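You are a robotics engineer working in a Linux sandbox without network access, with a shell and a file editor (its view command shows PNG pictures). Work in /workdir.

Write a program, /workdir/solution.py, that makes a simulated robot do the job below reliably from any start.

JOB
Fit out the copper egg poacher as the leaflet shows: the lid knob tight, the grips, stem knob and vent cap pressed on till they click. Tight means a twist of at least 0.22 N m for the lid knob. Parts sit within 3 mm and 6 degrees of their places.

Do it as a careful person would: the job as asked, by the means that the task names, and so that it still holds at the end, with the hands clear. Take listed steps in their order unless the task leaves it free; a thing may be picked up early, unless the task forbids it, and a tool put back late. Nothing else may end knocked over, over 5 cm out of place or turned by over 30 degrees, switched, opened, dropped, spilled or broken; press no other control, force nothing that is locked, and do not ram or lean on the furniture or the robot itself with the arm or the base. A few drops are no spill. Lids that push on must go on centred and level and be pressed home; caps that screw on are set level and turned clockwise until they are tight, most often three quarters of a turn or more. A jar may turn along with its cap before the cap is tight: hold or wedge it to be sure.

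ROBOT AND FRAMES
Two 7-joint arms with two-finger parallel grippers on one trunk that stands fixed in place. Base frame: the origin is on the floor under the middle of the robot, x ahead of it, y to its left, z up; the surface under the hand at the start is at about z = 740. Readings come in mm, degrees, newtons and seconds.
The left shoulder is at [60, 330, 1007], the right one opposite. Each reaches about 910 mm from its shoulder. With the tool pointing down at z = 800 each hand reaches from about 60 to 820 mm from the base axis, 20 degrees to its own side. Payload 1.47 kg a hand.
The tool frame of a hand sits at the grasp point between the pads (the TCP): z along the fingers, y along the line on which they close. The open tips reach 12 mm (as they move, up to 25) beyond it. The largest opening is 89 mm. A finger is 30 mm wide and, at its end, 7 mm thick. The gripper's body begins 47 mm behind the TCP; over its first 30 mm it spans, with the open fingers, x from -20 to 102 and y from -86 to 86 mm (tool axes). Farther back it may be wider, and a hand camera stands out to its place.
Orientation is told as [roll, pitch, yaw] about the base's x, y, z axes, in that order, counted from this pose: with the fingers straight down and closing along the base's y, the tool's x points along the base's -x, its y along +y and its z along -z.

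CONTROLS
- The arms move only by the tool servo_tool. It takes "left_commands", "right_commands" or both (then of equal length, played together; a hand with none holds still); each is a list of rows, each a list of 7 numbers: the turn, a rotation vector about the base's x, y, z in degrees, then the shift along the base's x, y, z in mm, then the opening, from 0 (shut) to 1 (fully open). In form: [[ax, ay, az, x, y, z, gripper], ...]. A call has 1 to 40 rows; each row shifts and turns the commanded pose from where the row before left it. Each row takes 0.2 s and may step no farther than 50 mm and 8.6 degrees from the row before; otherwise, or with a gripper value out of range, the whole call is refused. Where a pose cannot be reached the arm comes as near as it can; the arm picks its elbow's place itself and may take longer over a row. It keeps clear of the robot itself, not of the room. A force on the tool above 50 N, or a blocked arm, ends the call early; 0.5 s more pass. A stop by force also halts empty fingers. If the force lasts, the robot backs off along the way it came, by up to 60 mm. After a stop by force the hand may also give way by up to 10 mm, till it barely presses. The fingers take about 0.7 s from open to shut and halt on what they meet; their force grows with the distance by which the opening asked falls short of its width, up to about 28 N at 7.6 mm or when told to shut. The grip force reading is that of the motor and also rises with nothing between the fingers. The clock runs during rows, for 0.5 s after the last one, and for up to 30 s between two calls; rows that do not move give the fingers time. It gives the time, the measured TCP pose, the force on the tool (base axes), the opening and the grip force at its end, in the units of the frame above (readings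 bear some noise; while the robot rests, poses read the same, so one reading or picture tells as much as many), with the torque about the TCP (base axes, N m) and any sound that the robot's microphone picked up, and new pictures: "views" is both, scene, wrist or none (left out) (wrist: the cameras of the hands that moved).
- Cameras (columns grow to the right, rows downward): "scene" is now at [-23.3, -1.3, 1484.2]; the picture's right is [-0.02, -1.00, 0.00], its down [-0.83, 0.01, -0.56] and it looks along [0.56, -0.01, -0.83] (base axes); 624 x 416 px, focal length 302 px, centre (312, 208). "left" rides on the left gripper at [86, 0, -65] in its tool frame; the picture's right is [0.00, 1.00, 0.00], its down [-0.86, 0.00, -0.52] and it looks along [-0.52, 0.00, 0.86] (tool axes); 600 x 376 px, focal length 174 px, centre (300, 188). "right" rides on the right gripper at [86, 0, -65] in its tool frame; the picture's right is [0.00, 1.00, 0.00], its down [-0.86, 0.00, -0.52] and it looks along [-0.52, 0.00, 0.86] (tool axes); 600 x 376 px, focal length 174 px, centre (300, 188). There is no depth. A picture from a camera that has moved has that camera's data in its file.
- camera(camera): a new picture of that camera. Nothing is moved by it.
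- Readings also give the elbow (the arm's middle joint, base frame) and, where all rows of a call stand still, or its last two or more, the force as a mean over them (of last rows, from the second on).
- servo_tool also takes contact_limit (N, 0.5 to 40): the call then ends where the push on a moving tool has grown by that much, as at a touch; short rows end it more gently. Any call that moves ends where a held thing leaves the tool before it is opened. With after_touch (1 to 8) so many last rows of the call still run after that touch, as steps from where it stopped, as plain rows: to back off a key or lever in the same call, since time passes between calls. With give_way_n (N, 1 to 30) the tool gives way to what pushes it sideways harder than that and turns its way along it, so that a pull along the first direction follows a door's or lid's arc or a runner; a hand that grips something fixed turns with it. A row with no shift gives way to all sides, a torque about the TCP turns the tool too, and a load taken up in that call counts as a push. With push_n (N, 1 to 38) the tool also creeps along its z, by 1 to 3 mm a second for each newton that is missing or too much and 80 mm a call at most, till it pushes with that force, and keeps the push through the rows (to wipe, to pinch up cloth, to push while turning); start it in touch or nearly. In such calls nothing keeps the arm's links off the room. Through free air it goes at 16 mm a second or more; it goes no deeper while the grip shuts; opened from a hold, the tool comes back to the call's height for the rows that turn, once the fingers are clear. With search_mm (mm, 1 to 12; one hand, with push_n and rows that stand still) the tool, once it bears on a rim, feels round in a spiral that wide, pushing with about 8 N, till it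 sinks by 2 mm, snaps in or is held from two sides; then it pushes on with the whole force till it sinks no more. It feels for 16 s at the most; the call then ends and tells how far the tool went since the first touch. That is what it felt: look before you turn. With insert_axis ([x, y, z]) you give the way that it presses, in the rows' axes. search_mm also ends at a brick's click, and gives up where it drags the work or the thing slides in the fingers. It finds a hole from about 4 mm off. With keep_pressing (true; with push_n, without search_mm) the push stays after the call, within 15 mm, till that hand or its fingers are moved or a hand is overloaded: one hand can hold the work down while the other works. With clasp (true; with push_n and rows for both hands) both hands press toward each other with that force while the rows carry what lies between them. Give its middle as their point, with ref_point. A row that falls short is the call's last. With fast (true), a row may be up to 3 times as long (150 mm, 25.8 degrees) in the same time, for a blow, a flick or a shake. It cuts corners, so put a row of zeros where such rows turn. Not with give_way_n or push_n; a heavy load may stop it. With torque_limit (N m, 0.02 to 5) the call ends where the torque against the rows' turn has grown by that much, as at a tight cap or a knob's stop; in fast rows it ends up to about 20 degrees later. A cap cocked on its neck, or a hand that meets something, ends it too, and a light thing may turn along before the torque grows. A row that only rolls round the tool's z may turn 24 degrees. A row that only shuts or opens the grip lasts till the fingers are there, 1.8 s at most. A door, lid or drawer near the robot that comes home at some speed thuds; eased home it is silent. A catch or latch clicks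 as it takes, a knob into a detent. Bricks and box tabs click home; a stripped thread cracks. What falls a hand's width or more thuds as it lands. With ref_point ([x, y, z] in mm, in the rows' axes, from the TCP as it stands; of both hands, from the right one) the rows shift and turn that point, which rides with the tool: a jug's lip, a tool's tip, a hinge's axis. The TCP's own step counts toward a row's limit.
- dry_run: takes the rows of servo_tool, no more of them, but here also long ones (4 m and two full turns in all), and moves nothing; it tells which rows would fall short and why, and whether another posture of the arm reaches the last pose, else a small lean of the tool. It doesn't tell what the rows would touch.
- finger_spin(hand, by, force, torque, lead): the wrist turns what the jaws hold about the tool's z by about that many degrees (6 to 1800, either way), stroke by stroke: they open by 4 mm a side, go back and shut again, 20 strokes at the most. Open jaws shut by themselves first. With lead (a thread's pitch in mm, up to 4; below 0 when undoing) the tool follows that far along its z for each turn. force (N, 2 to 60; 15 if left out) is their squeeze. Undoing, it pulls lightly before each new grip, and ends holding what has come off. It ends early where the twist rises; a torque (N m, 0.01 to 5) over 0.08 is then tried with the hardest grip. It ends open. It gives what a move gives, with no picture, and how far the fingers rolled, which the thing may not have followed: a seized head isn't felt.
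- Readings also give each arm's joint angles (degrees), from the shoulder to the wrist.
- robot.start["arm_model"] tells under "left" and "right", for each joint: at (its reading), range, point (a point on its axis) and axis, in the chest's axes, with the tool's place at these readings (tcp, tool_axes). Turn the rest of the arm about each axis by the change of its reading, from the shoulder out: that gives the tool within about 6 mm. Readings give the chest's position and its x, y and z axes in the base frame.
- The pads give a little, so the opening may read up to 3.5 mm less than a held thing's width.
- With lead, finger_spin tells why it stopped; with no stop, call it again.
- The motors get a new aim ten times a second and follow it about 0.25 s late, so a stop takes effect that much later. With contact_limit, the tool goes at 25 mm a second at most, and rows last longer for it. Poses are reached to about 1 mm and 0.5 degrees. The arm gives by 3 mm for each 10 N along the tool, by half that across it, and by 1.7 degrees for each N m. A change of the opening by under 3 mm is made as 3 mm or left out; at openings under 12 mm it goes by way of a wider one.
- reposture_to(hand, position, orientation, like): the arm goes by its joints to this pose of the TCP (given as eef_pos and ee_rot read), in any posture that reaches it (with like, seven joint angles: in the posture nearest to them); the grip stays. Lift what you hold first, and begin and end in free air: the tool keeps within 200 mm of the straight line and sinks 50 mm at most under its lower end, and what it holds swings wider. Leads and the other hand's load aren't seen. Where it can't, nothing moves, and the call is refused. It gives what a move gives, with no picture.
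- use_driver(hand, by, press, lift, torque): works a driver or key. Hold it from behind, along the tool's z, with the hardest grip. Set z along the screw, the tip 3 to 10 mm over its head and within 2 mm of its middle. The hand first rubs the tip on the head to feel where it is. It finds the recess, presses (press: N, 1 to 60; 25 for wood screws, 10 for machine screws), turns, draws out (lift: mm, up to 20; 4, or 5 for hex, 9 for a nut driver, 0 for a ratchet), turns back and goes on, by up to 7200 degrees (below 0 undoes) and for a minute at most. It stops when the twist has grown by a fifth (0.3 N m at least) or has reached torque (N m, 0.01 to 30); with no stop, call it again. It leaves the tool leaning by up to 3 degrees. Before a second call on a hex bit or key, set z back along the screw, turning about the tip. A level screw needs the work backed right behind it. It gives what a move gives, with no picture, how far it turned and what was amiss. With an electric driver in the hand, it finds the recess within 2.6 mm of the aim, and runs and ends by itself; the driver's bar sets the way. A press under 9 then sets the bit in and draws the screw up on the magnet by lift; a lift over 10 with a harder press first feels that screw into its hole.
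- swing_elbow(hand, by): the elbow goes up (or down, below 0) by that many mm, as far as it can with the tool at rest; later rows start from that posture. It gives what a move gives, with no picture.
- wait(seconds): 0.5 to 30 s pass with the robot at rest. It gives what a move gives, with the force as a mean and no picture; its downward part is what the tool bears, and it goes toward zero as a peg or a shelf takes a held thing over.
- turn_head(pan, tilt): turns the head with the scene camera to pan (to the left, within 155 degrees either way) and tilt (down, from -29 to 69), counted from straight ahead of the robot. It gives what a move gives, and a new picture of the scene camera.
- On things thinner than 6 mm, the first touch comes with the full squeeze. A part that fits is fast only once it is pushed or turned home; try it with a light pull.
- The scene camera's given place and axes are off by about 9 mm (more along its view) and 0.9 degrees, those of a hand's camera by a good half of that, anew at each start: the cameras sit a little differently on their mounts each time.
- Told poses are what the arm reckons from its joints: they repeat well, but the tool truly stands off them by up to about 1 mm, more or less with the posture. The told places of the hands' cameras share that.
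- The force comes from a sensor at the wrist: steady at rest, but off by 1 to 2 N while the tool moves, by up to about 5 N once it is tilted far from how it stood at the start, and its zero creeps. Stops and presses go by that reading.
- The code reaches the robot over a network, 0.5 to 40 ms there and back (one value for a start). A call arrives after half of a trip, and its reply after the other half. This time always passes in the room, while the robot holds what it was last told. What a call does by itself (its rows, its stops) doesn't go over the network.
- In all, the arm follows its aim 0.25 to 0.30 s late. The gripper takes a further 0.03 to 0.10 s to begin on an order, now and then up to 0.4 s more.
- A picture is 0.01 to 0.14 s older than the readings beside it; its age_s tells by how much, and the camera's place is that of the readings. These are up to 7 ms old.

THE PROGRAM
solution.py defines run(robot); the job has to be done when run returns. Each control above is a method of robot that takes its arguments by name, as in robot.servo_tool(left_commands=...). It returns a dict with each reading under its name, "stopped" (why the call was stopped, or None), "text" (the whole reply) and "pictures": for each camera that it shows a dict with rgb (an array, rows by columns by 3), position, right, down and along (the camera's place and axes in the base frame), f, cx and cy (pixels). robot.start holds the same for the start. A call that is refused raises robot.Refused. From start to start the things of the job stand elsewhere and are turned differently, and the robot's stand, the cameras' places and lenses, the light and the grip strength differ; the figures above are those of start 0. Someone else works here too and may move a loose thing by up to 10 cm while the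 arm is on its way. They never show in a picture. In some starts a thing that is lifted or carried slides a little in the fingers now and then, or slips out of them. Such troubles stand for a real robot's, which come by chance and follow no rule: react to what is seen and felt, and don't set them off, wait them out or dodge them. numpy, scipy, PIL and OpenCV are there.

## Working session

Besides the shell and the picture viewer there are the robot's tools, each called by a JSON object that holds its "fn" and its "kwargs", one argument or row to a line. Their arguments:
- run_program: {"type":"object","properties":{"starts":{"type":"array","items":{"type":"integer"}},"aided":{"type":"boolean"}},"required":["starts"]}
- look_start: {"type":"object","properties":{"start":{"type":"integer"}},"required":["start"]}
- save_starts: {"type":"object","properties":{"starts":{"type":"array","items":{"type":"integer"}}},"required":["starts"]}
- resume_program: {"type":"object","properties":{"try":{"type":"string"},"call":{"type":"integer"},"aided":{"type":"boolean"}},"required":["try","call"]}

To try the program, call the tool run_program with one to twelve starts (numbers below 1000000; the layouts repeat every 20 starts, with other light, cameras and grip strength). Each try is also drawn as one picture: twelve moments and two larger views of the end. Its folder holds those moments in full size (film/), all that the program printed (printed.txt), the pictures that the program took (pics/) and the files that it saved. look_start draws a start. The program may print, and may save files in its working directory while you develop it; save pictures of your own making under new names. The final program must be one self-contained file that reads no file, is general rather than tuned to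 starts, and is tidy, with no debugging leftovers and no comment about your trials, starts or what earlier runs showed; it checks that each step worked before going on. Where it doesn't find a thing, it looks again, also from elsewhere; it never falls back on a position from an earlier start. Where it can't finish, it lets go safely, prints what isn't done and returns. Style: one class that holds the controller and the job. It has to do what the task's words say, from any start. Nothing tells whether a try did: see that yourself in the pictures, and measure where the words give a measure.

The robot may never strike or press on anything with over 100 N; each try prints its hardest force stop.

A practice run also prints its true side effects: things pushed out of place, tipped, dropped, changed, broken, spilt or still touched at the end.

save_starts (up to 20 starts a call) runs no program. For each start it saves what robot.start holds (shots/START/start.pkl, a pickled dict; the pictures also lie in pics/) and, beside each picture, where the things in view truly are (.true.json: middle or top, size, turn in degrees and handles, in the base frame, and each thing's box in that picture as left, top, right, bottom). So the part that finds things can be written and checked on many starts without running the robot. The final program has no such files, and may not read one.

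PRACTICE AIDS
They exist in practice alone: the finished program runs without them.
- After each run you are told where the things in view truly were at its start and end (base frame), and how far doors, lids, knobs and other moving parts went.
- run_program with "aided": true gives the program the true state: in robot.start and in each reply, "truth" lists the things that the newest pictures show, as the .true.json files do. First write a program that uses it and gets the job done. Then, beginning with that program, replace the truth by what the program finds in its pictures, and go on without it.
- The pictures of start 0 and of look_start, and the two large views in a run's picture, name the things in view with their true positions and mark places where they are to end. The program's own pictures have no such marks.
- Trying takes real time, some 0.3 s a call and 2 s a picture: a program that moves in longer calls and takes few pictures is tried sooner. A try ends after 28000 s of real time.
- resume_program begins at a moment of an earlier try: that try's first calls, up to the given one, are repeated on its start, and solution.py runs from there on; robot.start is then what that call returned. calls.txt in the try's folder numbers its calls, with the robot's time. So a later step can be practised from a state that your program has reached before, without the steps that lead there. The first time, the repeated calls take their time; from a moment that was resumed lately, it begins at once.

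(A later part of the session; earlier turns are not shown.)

```bash
cd /workdir && wc -l src/*.py && cat src/00_head.py src/10_motion.py
```

```text
  217 src/00_head.py
  284 src/10_motion.py
  187 src/20_vision.py
  280 src/30_survey.py
  163 src/40_plan.py
  271 src/50_work.py
 1402 total
"""Fits out the copper egg poacher as its leaflet shows.

Lengths are in mm and angles in degrees, in the robot's base frame.  A thing's
pose is (x, y, z of its underside, yaw).
"""
import itertools
import math
from types import SimpleNamespace as Record

import cv2
import numpy as np
from scipy.ndimage import gaussian_filter1d, map_coordinates
from scipy.spatial.transform import Rotation

SIDES = {"left": 1, "right": -1}
TABLE = 740.0
FULL_OPEN = 88.8
UP = np.array([0.0, 0.0, 1.0])
FINGERS_DOWN = np.diag([-1.0, 1.0, -1.0])


def wrap(angle, period=360.0):
    return (angle + period / 2) % period - period / 2


def heading(angle):
    return np.array([math.cos(math.radians(angle)), math.sin(math.radians(angle)), 0.0])


def bearing(vector):
    return math.degrees(math.atan2(vector[1], vector[0]))


def apart(a, b):
    return math.hypot(a[0] - b[0], a[1] - b[1])


def tool_axes(yaw, pitch=0.0, roll=0.0):
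    return Rotation.from_euler("xyz", [roll, pitch, yaw], degrees=True).as_matrix() @ FINGERS_DOWN


def placed(points, pose):
    """Points of a thing's own frame in the base frame."""
    c, s, _ = heading(pose[3])
    return np.asarray(points, float) @ np.array([[c, s, 0], [-s, c, 0], [0, 0, 1]]) + pose[:3]


def within(frame, local):
    """A pose that is given in a thing's own frame, in the base frame."""
    return np.r_[placed(local[:3], frame), frame[3] + local[3]]


def relative(frame, pose):
    return within([0, 0, 0, -frame[3]], pose - [*frame[:3], 0])


def without(things, *others):
    return [thing for thing in things if not any(thing is other for other in others)]


def top_of(thing):
    return thing.pose[:3] + thing.kind.posts[:, 2].max() * UP


def fingertip(opening):
    """How far the fingertips reach beyond the TCP: the linkage swings them forward as it shuts."""
    return math.sqrt(55 ** 2 - (opening / 2 - 9) ** 2) - 30


def hand_outline(opening):
    """Points on the outside of a hand, in its tool frame."""
    tip, half = fingertip(opening), opening / 2
    finger = [(0, 0), (0, 7), (15, 7), (16, 13), (30, 13), (38, 21), (47, 31), (56, 41), (75, 41)]
    points = [(x, side * (half + out), tip - back)
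              for side in (-1, 1) for back, out in finger for x in (-16, 0, 16)]
    points += [(x, y, -47) for x in (-20, 10, 40, 70, 102) for y in (-46, -15, 15, 46)]
    points += [(x, y, z) for x in (-42, 30, 106) for y in (-50, 0, 50) for z in (-80, -130)]
    points += [(*50 * heading(a)[:2], z) for a in range(0, 360, 45) for z in (-190, -260)]
    return np.array(points, float)


def ramp(values, zero, one):
    return np.clip((values - zero) / (one - zero), 0.0, 1.0)


def best_change(misfits, damping, scale, swell=0.5):
    """The change of some values that brings most misfits (in pixels) near zero, and the misfits then.

    Blur makes all edges look a little farther out or in, which is allowed for up to swell.
    """
    now = misfits(np.zeros(len(damping)))
    slopes = np.array([misfits(step) - now for step in 0.01 * np.eye(len(damping))]).T / 0.01
    left, bias = now, 0.0
    for width in scale * np.array([8, 4, 3, 2, 1.5, 1, 1, 1, 1, 1]):
        weights = 1 / (1 + (left / width) ** 2)
        weighted = slopes.T * weights
        change = np.linalg.solve(weighted @ slopes + np.diag(np.square(damping)), -weighted @ (now - bias))
        bias = np.clip(np.average(now + slopes @ change, weights=weights), -swell, swell)
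        left = now + slopes @ change - bias
    return change, left


def rings(*circles, at=(0.0, 0.0), count=72):
    """Points on level circles, each given by its radius and height."""
    a = np.linspace(0, 2 * math.pi, count, endpoint=False)
    return np.vstack([np.c_[at[0] + r * np.cos(a), at[1] + r * np.sin(a), np.full(count, z)] for r, z in circles])


def rounded(radius, top, bevel):
    """The circles of a cylinder's rounded upper edge."""
    return [(radius - bevel * (1 - math.cos(a)), top - bevel * (1 - math.sin(a))) for a in np.radians([0, 30, 60, 90])]


def box(xs, ys, zs):
    return np.array([(x, y, z) for x in xs for y in ys for z in zs], float)


def outline(colour, points, hole=False):
    """A convex piece of a thing whose edge shows in a picture where that colour ends."""
    return Record(colour=colour, points=points, hole=hole)


def kind(name, colour, spot, posts, body=(), marks=(), signs=(), period=0, count=1):
    """What a sort of thing looks like.

    spot: a height, and the radii of a ring of its colour and of a ring around it.
    posts: upright cylinders (x, y, top, radius) that cover it.
    body, marks: its outlines that don't, and that do, show how it is turned.
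    signs: a colour, points where it should be strong and points where it should be weak.
    """
    return Record(name=name, colour=colour, spot=spot, posts=np.array(posts, float), body=list(body),
                  marks=list(marks), signs=signs, period=period, count=count)


LUG, LUG_TOP, VENT = 112.0, 54.0, 42.0
HOLES = [48.2 * heading(a) for a in (45, 135, 225, 315)]
GRIP_SHAPE = np.vstack([rings((3, 0.3), (4.9, 4.5), *rounded(4.9, 12.3, 1.8), at=(x, y), count=12)
                        for x in (-8.8, 8.8) for y in (-22.8, 22.8)])
LEAFLET = Record(width=420.0, top=262.0, depth=195.0, lean=math.radians(30), margin=5.0)

PAN = kind("pan", "grey", (66, 0, 86, 98, 107),
           [(0, 0, 66, 93)] + [(x, y, 69, 19) for x in (-LUG, LUG) for y in (-15, 15)],
           body=[outline("grey", rings((91.45, 66), (91.45, 64.6)))],
           marks=[outline("grey", box((86.3 * s, 121.9 * s), (-23.6, 23.6), (53, 53.7))) for s in (-1, 1)],
           signs=("grey", box((-118, -108, 108, 118), range(-21, 22, 6), [54]),
                  box((-112, 112), (-36, -28, 28, 36), [54])), period=180)
GRIP = kind("side grip", "black", (12, 0, 12, 35, 42), [(0, y, 15, 18) for y in (-14, 0, 14)],
            marks=[outline("black", GRIP_SHAPE)],
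            signs=("black", box((-10, 0, 10), (-25, -19, 19, 25), [10]), box((-20, 20), (-20, -10, 10, 20), [10])),
            period=180, count=2)
RACK = kind("rack", "grey", (2, 0, 80, 88, 98), [(0, 0, 2, 84), (0, 0, 24, 7)],
            body=[outline("grey", rings((83.6, 1), (83.6, 2)))],
            marks=[outline("grey", rings((24.6, 1), at=hole, count=48), hole=True) for hole in HOLES],
            signs=("grey", np.vstack([rings((28, 2), at=hole, count=12) for hole in HOLES]),
                   np.vstack([rings((21, 2), at=hole, count=12) for hole in HOLES])), period=90)
STEM_KNOB = kind("stem knob", "blue", (9, 0, 8, 15, 21), [(0, 0, 14, 10)],
                 body=[outline("blue", rings((10, 0), *rounded(10, 14, 3)))])
CUP = kind("egg cup", "grey", (24, 0, 26, 33, 40), [(0, 0, 26, 28), (25, 0, 42, 8)],
           body=[outline("grey", rings((28.1, 24.8), (28.1, 25.6)))],
           marks=[outline("light", box((23.5, 26.5), (-7, 7), [42]))],
           signs=("light", box([25], range(-6, 7, 2), [42]), box([25], range(-6, 7, 2), (27, 30))),
           period=360, count=4)
LID = kind("lid", "copper", (12, 15, 75, 97, 106),
           [(0, 0, 10, 92), (0, 0, 18, 75), (0, 0, 24, 50), (0, 0, 44, 7), (VENT, 0, 31, 4)],
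           body=[outline("grey", rings((91.5, 8.1))), outline("copper", rings((82.4, 8.8)))],
           marks=[outline("steel", rings((3, 22), (3, 30.5), at=(VENT, 0), count=24))],
           signs=("steel", rings((1.5, 30), (1, 26), at=(VENT, 0), count=6), rings((9, 24), at=(VENT, 0), count=12)),
           period=360)
COLLAR = kind("collar", "yellow", (8, 10, 19, 26, 32), [(0, 0, 9, 21)],
              body=[outline("yellow", rings((20.8, 0), (20.8, 8.5)))])
LID_KNOB = kind("lid knob", "black", (20, 0, 15, 25, 32), [(0, 0, 26, 17)],
                body=[outline("black", rings((11.5, 0), (16.9, 14.2), *rounded(16.9, 25.3, 2.7)))])
VENT_CAP = kind("vent cap", "red", (9, 0, 6, 13, 19), [(0, 0, 14, 8)],
                body=[outline("red", rings((7.4, 0), *rounded(7.4, 13.7, 2.7)))])
KINDS = (PAN, LID, RACK, CUP, GRIP, LID_KNOB, COLLAR, STEM_KNOB, VENT_CAP)


def hold(width, tips, turn=None, out=0.0):
    """A way to hold a standing part.

    tips: the height of the fingertips on it.
    turn: of the hand against the part, or None for any.
    out: how far along the part's x the fingers are from its middle.
    """
    return Record(width=width, tips=tips, turn=turn, point=np.array([out, 0.0, tips]))


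def step(what, base, places, holds, entry, rest, fixing=None, seated=None):
    """A step of the leaflet.

    places: where the parts go, in the frame of the base that takes them.
    holds: ways to hold the part; it is fitted in the first, the others only serve to shift it.
    entry, rest: how far above its place it first can touch anything, and where a light push leaves it.
    seated: its outlines that show once it is in place.
    """
    return Record(kind=what, base=base, places=np.array(places, float), holds=holds, entry=entry, rest=rest,
                  fixing=fixing, seated=seated or what.body + what.marks)


STEPS = (
    step(GRIP, PAN, [(LUG, 0, LUG_TOP, 0), (-LUG, 0, LUG_TOP, 0)], [hold(56.2, 2, 0), hold(28, 2, 90)], 9, 0.8, "press"),
    step(RACK, PAN, [(0, 0, 42, 0)], [hold(12.9, 4)], 26, 0,
         seated=[outline(None, rings((24.6, 2), at=hole, count=48)) for hole in HOLES]),
    step(STEM_KNOB, RACK, [(0, 0, 16, 0)], [hold(19.5, 2.3)], 9, 1.1, "press"),
    step(CUP, RACK, [(*hole[:2], -21.4, bearing(hole)) for hole in HOLES],
         [hold(14, 29, 0, out=18), hold(55.5, 19)], 48, 0,
         seated=[outline("light", rings((28.1, 25.6))), *CUP.marks]),
    step(LID, PAN, [(0, 0, 60, 0), (0, 0, 60, 180)], [hold(14, 25)], 14, 0, seated=LID.body[1:] + LID.marks),
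    step(COLLAR, LID, [(0, 0, 23.8, 0)], [hold(41.7, 2)], 21, 0),
    step(LID_KNOB, LID, [(0, 0, 33, 0)], [hold(33.5, 10)], 11, 3.8, "screw"),
    step(VENT_CAP, LID, [(VENT, 0, 24.3, 0)], [hold(14.6, 2)], 8, 1.2, "press"),
)
STEP_OF = {each.kind.name: each for each in STEPS}
TIGHT, PITCH = 0.29, 1.1
NEAREST, FARTHEST = 245.0, 685.0


class PoacherJob:
    """The controller of the robot and the job."""

    def __init__(self, robot):
        self.robot = robot
        self.now = robot.start
        self.arms = {hand: self.read_arm(hand) for hand in SIDES}
        self.aim = {hand: self.tcp(hand) for hand in SIDES}
        self.opening = {hand: FULL_OPEN for hand in SIDES}
        self.parking = {hand: self.posture(hand, self.arms[hand].point[0] + [240, 70 * side, 70], 120 * side)
                        for hand, side in SIDES.items()}
        self.mounts = {camera: np.zeros(6) for camera in ("scene", *SIDES)}
        self.things = []
        self.table = self.leaflet = self.fallen = None
        self.table_colour = {}
        self.held = {hand: None for hand in SIDES}

    # ------------------------------------------------------------------ readings

    def tcp(self, hand):
        return np.array(self.now[hand + "_eef_pos"], float)

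    def yaw(self, hand):
        return self.now[hand + "_ee_rot"][2]

    def axes(self, hand):
        roll, pitch, yaw = self.now[hand + "_ee_rot"]
        return tool_axes(yaw, pitch, roll)

    def width(self, hand):
        return self.now[hand + "_grip_width"]

    def push(self, hand):
        return self.now[hand + "_wrist_force"][2]

    def twist(self, hand):
        return self.now[hand + "_torque"][2]

    def joints(self, hand):
        return np.array(self.now[hand + "_joint angles"], float)

    # ---------------------------------------------------------------- kinematics

    def read_arm(self, hand):
        model = self.robot.start["arm_model"][hand]
        chest = np.array(self.robot.start["chest position"])
        axis = np.array(model["axis"])
        axis /= np.linalg.norm(axis, axis=1)[:, None]
        return Record(at=np.array(model["at"]), axis=axis, point=np.array(model["point"]) + chest,
                      cross=np.array([np.cross(np.eye(3), a) for a in axis]), range=np.array(model["range"]),
                      tcp=np.array(model["tcp"]) + chest, tool=np.array(model["tool_axes"]).T)

    def forward(self, hand, joints):
        """The TCP, the tool's axes, and a point and the axis of each joint."""
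        arm = self.arms[hand]
        turn, shift, points, axes = np.eye(3), np.zeros(3), [], []
        for axis, point, cross, angle in zip(arm.axis, arm.point, arm.cross, np.radians(joints - arm.at)):
            points.append(turn @ point + shift)
            axes.append(turn @ axis)
            step = np.eye(3) + math.sin(angle) * cross + (1 - math.cos(angle)) * cross @ cross
            shift = shift + turn @ (point - step @ point)
            turn = turn @ step
        return turn @ arm.tcp + shift, turn @ arm.tool, np.array(points), np.array(axes)

    def posture(self, hand, place, yaw, pitch=0.0, roll_limit=162.0):
        """Joint angles for a pose with the elbow straight up, or None if it isn't well within reach."""
        arm, side, goal = self.arms[hand], SIDES[hand], tool_axes(yaw, pitch)
        azimuth = bearing(place - arm.point[0])
        joints = np.array([-side * azimuth, 0, 0, 130, 0, 45, wrap(side * (yaw - azimuth) - 180)])
        moving = [0, 1, 3, 4, 5, 6]
        for _ in range(25):
            tcp, tool, points, axes = self.forward(hand, joints)
            error = np.r_[place - tcp, 150 * np.cross(tool.T, goal.T).sum(0)]
            if np.abs(error).max() < 0.03:
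                joints[6] = wrap(joints[6])
                within = np.all((joints >= arm.range[:, 0]) & (joints <= arm.range[:, 1]))
                return joints if within and 38 <= joints[3] <= 177 and abs(joints[6]) <= roll_limit else None
            jacobian = np.radians(np.vstack([np.cross(axes, tcp - points).T, 300 * axes.T]))[:, moving]
            step = np.linalg.solve(jacobian.T @ jacobian + 1e-3 * np.eye(6), jacobian.T @ error)
            joints[moving] += step * min(1.0, 25 / np.abs(step).max())
        return None

    # ----------------------------------------------------------------- clearance

    def links(self, hand, joints):
        """Spheres (x, y, z, radius) that cover an arm from its foot to its hand."""
        tcp, tool, points, _ = self.forward(hand, joints)
        foot = np.r_[points[0][:2], TABLE]
        chain = [(foot, points[0], 70), (points[0], points[3], 75), (points[3], points[5], 60),
                 (points[6], tcp + tool @ [25, 0, -50], 90)]
        return np.array([np.r_[a + share * (b - a), radius]
                         for a, b, radius in chain for share in np.linspace(0, 1, 6)])

    def posts(self, skip=()):
        """Upright cylinders (x, y, top, radius) that cover the things on the table."""
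        return np.vstack([[0, 0, 0, 0]] + [np.c_[placed(thing.kind.posts[:, :3], thing.pose), thing.kind.posts[:, 3]]
                                           for thing in without(self.things, *skip)])

    def room(self, points, skip=()):
        """How far each point is from the leaflet and from the things on the table."""
        posts = self.posts(skip)
        offset = points[:, None] - posts[:, :3]
        gaps = np.maximum(np.hypot(offset[..., 0], offset[..., 1]) - posts[:, 3], offset[..., 2]).min(1)
        if self.leaflet is not None:
            offset = points - self.leaflet[:3]
            behind, across = offset @ heading(self.leaflet[3]), offset @ heading(self.leaflet[3] + 90)
            before = offset[:, 2] * math.sin(LEAFLET.lean) - behind * math.cos(LEAFLET.lean)
            outside = [np.abs(across) - LEAFLET.width / 2, offset[:, 2] - LEAFLET.top, before, behind - LEAFLET.depth]
            gaps = np.minimum(gaps, np.max(outside, 0) - LEAFLET.margin)
        return gaps

    def clearance(self, hand, joints, opening=None, skip=()):
        """The least gap between an arm, with what it holds, and everything else.

        With an opening it tells of a planned pose, for which the other arm will be parked.
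        """
        tcp, tool, _, _ = self.forward(hand, joints)
        points = hand_outline(self.width(hand) if opening is None else opening)
        load = self.held[hand]
        if load is not None:
            points, skip = np.vstack([points, load.outline]), (*skip, load.thing)
        points = tcp + points @ tool.T
        own = self.links(hand, joints)
        other = next(self.links(name, self.joints(name) if opening is None else self.parking[name])
                     for name in SIDES if name != hand)
        spheres = np.vstack([own[:6], other])
        to_arms = np.linalg.norm(points[:, None] - spheres[:, :3], axis=2) - spheres[:, 3]
        between = np.linalg.norm(own[6:18, None, :3] - other[:, :3], axis=2) - own[6:18, 3:] - other[:, 3]
        forearm = self.room(own[12:18, :3], skip) - own[12:18, 3]
        return min(self.room(points, skip).min(), to_arms.min(), between.min(), forearm.min())

    # -------------------------------------------------------------------- motion

    def note(self, hand, reply, aim=None):
        """Takes in the reply to a move, and whether the hand still has what it held."""
        self.now = reply
        self.aim[hand] = self.tcp(hand) if aim is None or reply["stopped"] else aim
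        load = self.held[hand]
        if load is not None:
            load.clicked |= any(line.startswith("heard") and ("snap" in line or "click" in line)
                                for line in reply["text"].splitlines())
            if self.width(hand) < load.width - 4 or "left the tool" in (reply["stopped"] or ""):
                self.lose(hand)
        return reply["stopped"]

    def lose(self, hand):
        part = self.held[hand].thing
        self.held[hand] = None
        self.things = without(self.things, part)
        self.fallen = Record(kind=part.kind, hand=hand, near=self.tcp(hand))
        raise RuntimeError(f"the {part.kind.name} slipped out of the {hand} hand")

    def play(self, hand, moves, **options):
        """Plays rows of a shift and a turn about the vertical; tells why the hand stopped, if it did."""
        grip = min(1.0, self.opening[hand] / FULL_OPEN)
        rows = [[0.0, 0.0, turn, x, y, z, grip] for x, y, z, turn in moves.tolist()]
        reply = self.robot.servo_tool(**{hand + "_commands": rows}, **options)
        return self.note(hand, reply, None if "push_n" in options else self.aim[hand] + moves[:, :3].sum(0))

    def servo(self, hand, shift=(0, 0, 0), turn=0.0, stride=15.0, pace=8.0, rest=0, **options):
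        """Shifts and turns a hand in even rows, which some rows at rest may follow."""
        count = min(40 - rest, max(1, math.ceil(np.linalg.norm(shift) / stride), math.ceil(abs(turn) / pace)))
        return self.play(hand, np.array([np.r_[shift, turn] / count] * count + [np.zeros(4)] * rest), **options)

    def feel_to(self, hand, place):
        """Goes slowly to a place, and stops at the first light touch."""
        shift = place - self.aim[hand]
        return self.servo(hand, shift, stride=max(1.0, np.linalg.norm(shift) / 24), contact_limit=3.5)

    def set_opening(self, hand, opening):
        if opening != self.opening[hand]:
            self.opening[hand] = opening
            self.servo(hand)

    def swing(self, hand, joints):
        """Goes to a posture by the joints."""
        tcp, tool, _, _ = self.forward(hand, joints)
        orientation = Rotation.from_matrix(tool @ FINGERS_DOWN).as_euler("xyz", degrees=True)
        reply = self.robot.reposture_to(hand=hand, position=tcp.tolist(), orientation=orientation.tolist(),
                                        like=joints.tolist())
        if self.note(hand, reply, tcp):
            raise RuntimeError(f"the {hand} arm was stopped: {reply['stopped']}")

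    def way_is_clear(self, hand, stations):
        """Whether the arm keeps its distance all along a chain of postures."""
        first, last = (self.clearance(hand, stations[i]) for i in (0, -1))
        start, goal = (self.forward(hand, stations[i])[0] for i in (0, -1))
        for a, b in zip(stations, stations[1:]):
            length = np.linalg.norm(self.forward(hand, a)[0] - self.forward(hand, b)[0])
            for share in np.linspace(0, 1, 3 + int(length / 25 + abs(a[6] - b[6]) / 15))[1:]:
                joints = a + share * (b - a)
                tcp = self.forward(hand, joints)[0]
                needed = min(18.0, first - 2 + apart(tcp, start) / 4, last - 2 + apart(tcp, goal) / 4)
                if self.clearance(hand, joints) < needed or tcp[2] < min(start[2], goal[2]) - 10:
                    return False
        return True

    def travel(self, hand, place, yaw, pitch=0.0):
        """Goes through free air to a pose, by the lowest way that is clear."""
        goal = self.posture(hand, place, yaw, pitch, roll_limit=172)
        if goal is None:
            raise RuntimeError(f"the {hand} hand can't reach {np.round(place)}")
        here, start, shoulder = self.tcp(hand), self.joints(hand), self.arms[hand].point[0]

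        def station(over, height, like, reach):
            """The posture at a height over a point, drawn within the arm's reach."""
            azimuth = bearing(over - shoulder)
            spot = shoulder + np.clip(apart(over, shoulder), 230, reach) * heading(azimuth)
            joints = self.posture(hand, np.r_[spot[:2], height], azimuth + 180)
            return None if joints is None else np.r_[joints[:6], like[6]]

        def routes():
            yield []
            for height in (820, 850, 880, 910, 940, 980, 1080):
                for reach in (720, 660, 560, 430):
                    rise = station(here, max(height, here[2]), start, reach)
                    fall = station(place, max(height, place[2]), goal, reach)
                    yield from ([rise], [fall], [rise, fall])

        for route in routes():
            if all(joints is not None for joints in route) and self.way_is_clear(hand, [start, *route, goal]):
                for joints in route:
                    if np.abs(joints - self.joints(hand)).max() > 1 and np.abs(joints - goal).max() > 1:
                        self.swing(hand, joints)
                self.swing(hand, goal)
                return
        raise RuntimeError(f"there is no clear way for the {hand} hand")

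    def skim(self, hand, path, pitch):
        """The lowest heights at which a hand and its load pass safely over everything along a path."""
        load = self.held[hand]
        shape = np.vstack([np.pad(hand_outline(load.width), ((0, 0), (0, 1))), load.discs])
        posts, heights = self.posts([load.thing]), []
        for pose in path:
            points = shape[:, :3] @ tool_axes(pose[3], pitch).T
            gaps = np.linalg.norm(points[:, None, :2] + pose[:2] - posts[:, :2], axis=2) - shape[:, 3:] - posts[:, 3]
            tops = np.where(gaps < 20, posts[:, 2], TABLE).max(1)
            heights.append((tops - points[:, 2]).max() + 12)
        heights[-1] = max(heights[-1], path[-1, 2])
        along = np.r_[0, np.cumsum(np.linalg.norm(np.diff(path, axis=0) * [1, 1, 0, 1], axis=1))]
        return (np.array(heights) - np.maximum(np.abs(along - along[:, None]) - 15, 0)).max(1)

    def carry(self, hand, place, yaw, pitch=0.0):
        """Takes a part to a place in one sweep, and keeps it low on the way."""
        start, shoulder = np.r_[self.aim[hand], self.yaw(hand)], self.arms[hand].point[0]
        goal = self.posture(hand, place, yaw, pitch, roll_limit=172)
        if goal is None:
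            raise RuntimeError(f"the {hand} hand can't reach {np.round(place)}")
        azimuth, shares = bearing(start[:3] - shoulder), np.linspace(0, 1, 31)
        sweep = wrap(bearing(place - shoulder) - azimuth)
        turn = sweep + SIDES[hand] * (goal[6] - self.joints(hand)[6])
        end = np.r_[place, start[3] + turn + wrap(yaw - start[3] - turn)]
        radii = np.linspace(apart(start, shoulder), apart(end, shoulder), len(shares))
        ways = []
        for bend in (0, 50, -50, 100, 170):
            path = np.linspace(start, end, len(shares))
            bent = np.clip(radii - bend * np.sin(math.pi * shares), min(NEAREST, radii.min()), max(FARTHEST, radii.max()))
            path[:, :2] = [(shoulder + radius * heading(azimuth + share * sweep))[:2] for radius, share in zip(bent, shares)]
            path[:, 2] = self.skim(hand, path, pitch)
            rows = np.maximum(np.linalg.norm(np.diff(path[:, :3], axis=0), axis=1) / 40, np.abs(np.diff(path[:, 3])) / 8)
            ways.append((rows @ (path[1:, 2] - start[2] + 20), path, np.r_[0, np.cumsum(rows + 1e-6)]))
        for _, path, clock in sorted(ways, key=lambda way: way[0]):
            postures = [self.posture(hand, pose[:3], pose[3], pitch, roll_limit=173) for pose in path]
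            if all(joints is not None and self.clearance(hand, joints) > 6 for joints in postures[1:-1]):
                ticks = np.linspace(0, clock[-1], math.ceil(clock[-1]) + 1)
                rise, fall = (np.linspace(a, b, math.ceil(abs(a[2] - b[2]) / 40) + 1)
                              for a, b in ((start, path[0]), (path[-1], end)))
                moves = np.diff([*rise, *np.transpose([np.interp(ticks, clock, part) for part in path.T]), *fall], axis=0)
                for first in range(0, len(moves), 40):
                    if self.play(hand, moves[first:first + 40]):
                        raise RuntimeError(f"the {hand} arm was stopped: {self.now['stopped']}")
                return
        self.servo(hand, 30 * UP)
        self.travel(hand, place, yaw, pitch)

    def park(self, hand):
        """Takes an arm out of the way of the other one and of the head camera."""
        place = self.forward(hand, self.parking[hand])[0]
        if np.linalg.norm(self.tcp(hand) - place) > 20:
            self.travel(hand, place, 120 * SIDES[hand])

    def make_way_for(self, hand):
        self.park("left" if hand == "right" else "right")
```

```bash
cd /workdir && cat src/20_vision.py
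```

```text
    # ------------------------------------------------------------------ pictures

    def snap(self, camera):
        return self.develop(camera, self.robot.camera(camera=camera)["pictures"][camera])

    def develop(self, camera, picture):
        """A picture with its camera, its colours against the table's, and the part that the hand hides."""
        left, _, right = np.linalg.svd([picture["right"], picture["down"], picture["along"]])
        view = Record(camera=camera, rgb=picture["rgb"].astype(np.float32), f=picture["f"], axes=left @ right,
                      origin=np.array(picture["position"], float),
                      centre=np.array([picture["cx"], picture["cy"]]) - 0.5)
        view.open = np.ones(view.rgb.shape[:2], np.uint8)
        if camera in SIDES:
            self.mask_hand(view)
        logs = np.log(cv2.GaussianBlur(view.rgb, (0, 0), 0.7) + 8)
        pixels, seen = self.pixels(view, box(range(150, 900, 10), range(-600, 600, 10), [TABLE]))
        samples = logs[tuple(pixels[seen].round().astype(int).T[::-1])]
        bluish = samples[(samples[:, 2] - samples[:, 0] > 0.13) & (samples[:, 2] - samples[:, 1] > 0.05)]
        if len(bluish) >= 60 or camera not in self.table_colour:
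            self.table_colour[camera] = np.median(np.c_[bluish[:, ::2] - bluish[:, 1:2], bluish[:, 1]], 0)
        red, blue, light = (logs[..., 0] - logs[..., 1], logs[..., 2] - logs[..., 1], logs[..., 1])
        red, blue, light = (values - float(usual) for values, usual in zip((red, blue, light), self.table_colour[camera]))
        warm = red - blue
        vivid = ramp(warm, 0.6, 0.9)
        hue = np.degrees(np.arctan2(-blue - 0.1, red - 0.1))
        grey = ramp(warm, 0.08, 0.24) * (1 - vivid)
        view.colours = {
            "light": light,
            "table": 1 - ramp(np.maximum(np.abs(warm + 0.03) - 0.03, np.abs(red + blue)), 0.1, 0.22),
            "grey": grey,
            "black": np.maximum(0.5 * grey, ramp(light, -0.4, -1.1)),
            "steel": 1 - vivid,
            "white": ramp(warm, 0.08, 0.24) * ramp(light, 0.0, 0.35),
            "blue": ramp(-warm, 0.15, 0.5),
            "red": vivid * ramp(hue, 30, 18),
            "copper": vivid * ramp(hue, 15, 27) * ramp(hue, 66, 56),
            "yellow": vivid * ramp(hue, 52, 64),
        }
        return view

    def mask_hand(self, view):
        hand = view.camera
        half, tip = self.width(hand) / 2, fingertip(self.width(hand))
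        pieces = [piece * [1, side, 1] for side in (-1, 1) for piece in (
            box((-15, 15), (half, half + 13), (tip, tip - 38)),
            np.vstack([box((-18, 18), (half - 2, half + 22), [tip - 34]), box((-22, 22), (5, half + 44), [-50])]))]
        if self.held[hand] is not None:
            pieces.append(self.held[hand].outline)
        margin = 3 if self.mounts[hand].any() else 18
        for piece in pieces:
            hull = cv2.convexHull(self.project(view, self.tcp(hand) + piece @ self.axes(hand).T).astype(np.int32))
            cv2.fillConvexPoly(view.open, hull, 0)
            cv2.polylines(view.open, [hull], True, 0, 2 * margin)

    def lens(self, view, change=()):
        """Where a camera truly is and how it is turned, given how it sits on its mount and a change of that."""
        mount = self.mounts[view.camera] + np.pad(change, (0, 6 - len(change)))
        return view.origin + mount[:3] @ view.axes, cv2.Rodrigues(np.radians(mount[3:]))[0] @ view.axes

    def project(self, view, points, change=()):
        origin, axes = self.lens(view, change)
        local = (points - origin) @ axes.T
        return view.centre + view.f * local[..., :2] / np.maximum(local[..., 2:], 1.0)

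    def pixels(self, view, points):
        """Where points fall in a picture, and which of them it shows, at not too flat an angle."""
        pixels, rays = self.project(view, points), view.origin - points
        return pixels, self.shown(view.open, pixels) & (rays[..., 2] > 0.48 * np.linalg.norm(rays, axis=-1))

    @staticmethod
    def shown(mask, pixels):
        corner = np.array(mask.shape[::-1]) - 4
        columns, rows = np.moveaxis(np.clip(pixels, 0, corner).astype(int), -1, 0)
        return np.all((pixels > 3) & (pixels < corner), -1) & (mask[rows, columns] > 0)

    @staticmethod
    def sample(image, pixels):
        return map_coordinates(image, [pixels[..., 1], pixels[..., 0]], order=1, mode="nearest")

    # --------------------------------------------------------------- model fitting

    def trace(self, view, shape, pose, others=()):
        """Points round a shape's outline in a picture: in its own frame, in pixels, and their normals."""
        corners = self.project(view, placed(shape.points, pose))
        hull = cv2.convexHull(corners.astype(np.float32), returnPoints=False)[:, 0]
        sides = corners[np.roll(hull, -1)] - corners[hull]
        lengths = np.maximum(np.linalg.norm(sides, axis=1), 1e-9)
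        along = np.linspace(0, lengths.sum(), int(np.clip(lengths.sum() / 1.5, 16, 240)), endpoint=False)
        side = np.searchsorted(np.cumsum(lengths), along, side="right")
        share = ((along - np.cumsum(lengths)[side]) / lengths[side] + 1)[:, None]
        points = shape.points[hull[side]] * (1 - share) + shape.points[np.roll(hull, -1)[side]] * share
        pixels, keep = self.pixels(view, placed(points, pose))
        normals = (sides / lengths[:, None])[side] @ [[0, -1], [1, 0]]
        for other in others:
            if other is not shape and other.colour == shape.colour and not (other.hole or shape.hole):
                cover = cv2.convexHull(self.project(view, placed(other.points, pose)).astype(np.float32))[:, 0]
                outward = (np.roll(cover, -1, 0) - cover) @ [[0, -1], [1, 0]]
                outward /= np.maximum(np.linalg.norm(outward, axis=1), 1e-9)[:, None]
                keep &= (pixels @ outward.T - (cover * outward).sum(1)).max(1) > 1.0
        return points[keep], pixels[keep], normals[keep] * (-1 if shape.hole else 1)

    def match(self, view, shapes, pose, window):
        """Pairs the outlines of a thing with the nearest edges in a picture."""
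        offsets = np.arange(-window - 3, window + 3.01, 0.25)
        pairs, sought = [(np.zeros((0, 3)), np.zeros((0, 2)), np.zeros((0, 2)))], 0
        for shape in shapes:
            points, pixels, normals = self.trace(view, shape, pose, shapes)
            if not len(points):
                continue
            across = pixels[:, None] + offsets[:, None] * normals[:, None]
            profile = np.stack([self.sample(view.rgb[..., c], across) for c in range(3)], -1)
            slope = 4 * gaussian_filter1d(profile, 2.5, axis=1, order=1)
            each = np.arange(len(points))
            if shape.colour is None:
                steep = np.linalg.norm(slope, axis=-1) * (np.abs(offsets) <= window)
                good = steep.max(1) > 3
            else:
                fall = -4 * gaussian_filter1d(self.sample(view.colours[shape.colour], across), 3, axis=1, order=1)
                border = 12 + fall[:, 12:-12].argmax(1)
                good = fall[each, border] > 0.12
                contrast = profile[each, border + 8] - profile[each, border - 5]
                steep = np.maximum(np.einsum("ijc,ic->ij", slope, contrast), 0)
                steep[np.abs(offsets - offsets[border][:, None]) > 2] = 0
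            peak = np.clip(steep.argmax(1), 1, len(offsets) - 2)
            before, top, after = (steep[each, peak + k] for k in (-1, 0, 1))
            good &= (before > 0) & (after > 0)
            offset = offsets[peak] + 0.125 * (before - after) / np.minimum(before - 2 * top + after, -1e-6)
            pairs.append((points[good], normals[good], (pixels + offset[:, None] * normals)[good]))
            sought += len(points)
        points, normals, edges = (np.vstack(column) for column in zip(*pairs))
        return Record(view=view, points=points, normals=normals, edges=edges, sought=sought)

    def misfit(self, match, pose, change=()):
        return ((self.project(match.view, placed(match.points, pose), change) - match.edges) * match.normals).sum(1)

    def fit(self, views, shapes, pose, windows=(4, 2, 1.5), free=(1, 1, 0, 1), align=False):
        """Moves a thing's model onto its edges; gives the pose and the share of the outline that bears it out.

        With align, pictures from opposite sides are also brought to agree, by a shift of the camera on its mount.
        """
        pose, free = np.array(pose, float), np.r_[free, [align and len(views) > 1] * 3].astype(float)
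        origins, score = [view.origin for view in views], 0.0
        for window in windows:
            matches = [self.match(view, shapes, pose, window) for view in views]
            if sum(len(match.points) for match in matches) < 8:
                score = 0.0
                break
            change, left = best_change(
                lambda change: np.concatenate([self.misfit(match, pose + (free * change)[:4], (free * change)[4:])
                                               for match in matches]),
                [0.05, 0.05, 0.15, 0.05, 0.5, 0.5, 1.0], 0.2 * window)
            pose = pose + (free * change)[:4]
            for view in views:
                view.origin = view.origin + (free * change)[4:] @ view.axes
            score = np.sum(np.abs(left) < 0.8) / max(sum(match.sought for match in matches), 16)
        if score < 0.4 or np.linalg.norm(views[0].origin - origins[0]) > 7:
            for view, origin in zip(views, origins):
                view.origin = origin
            return pose, min(score, 0.4)
        return pose, score

    def find_turn(self, views, what, pose):
        """Tries all turns of a thing for the one at which its signs stand out best."""
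        colour, strong, weak = what.signs
        yaws = np.arange(0.0, what.period, 3.0)
        points = np.array([placed(np.vstack([strong, weak]), np.r_[pose[:3], yaw]) for yaw in yaws])
        evidence = np.zeros(len(yaws))
        for view in views:
            pixels, seen = self.pixels(view, points)
            values = self.sample(view.colours[colour], pixels) * seen
            means = [values[:, part].sum(1) / np.maximum(seen[:, part].sum(1), 1)
                     for part in (slice(len(strong)), slice(len(strong), None))]
            evidence += (means[0] - means[1]) * seen.mean(1) ** 2
        return np.r_[pose[:3], yaws[evidence.argmax()]]

    def locate(self, views, what, pose, lift=False, align=False):
        """The pose of a thing that lies about there, turned any way."""
        windows = (9, 4, 2, 1.5) if what.spot[2] > 50 else (5, 3, 2, 1.5)
        if what.body:
            pose, score = self.fit(views, what.body, pose, windows[:2], (1, 1, lift, 0), align)
            if score < 0.25:
                return pose, score
            windows = windows[1:]
        if what.period:
            pose = self.find_turn(views, what, pose)
        return self.fit(views, what.body + what.marks, pose, windows, (1, 1, lift, what.period > 0), align)
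```

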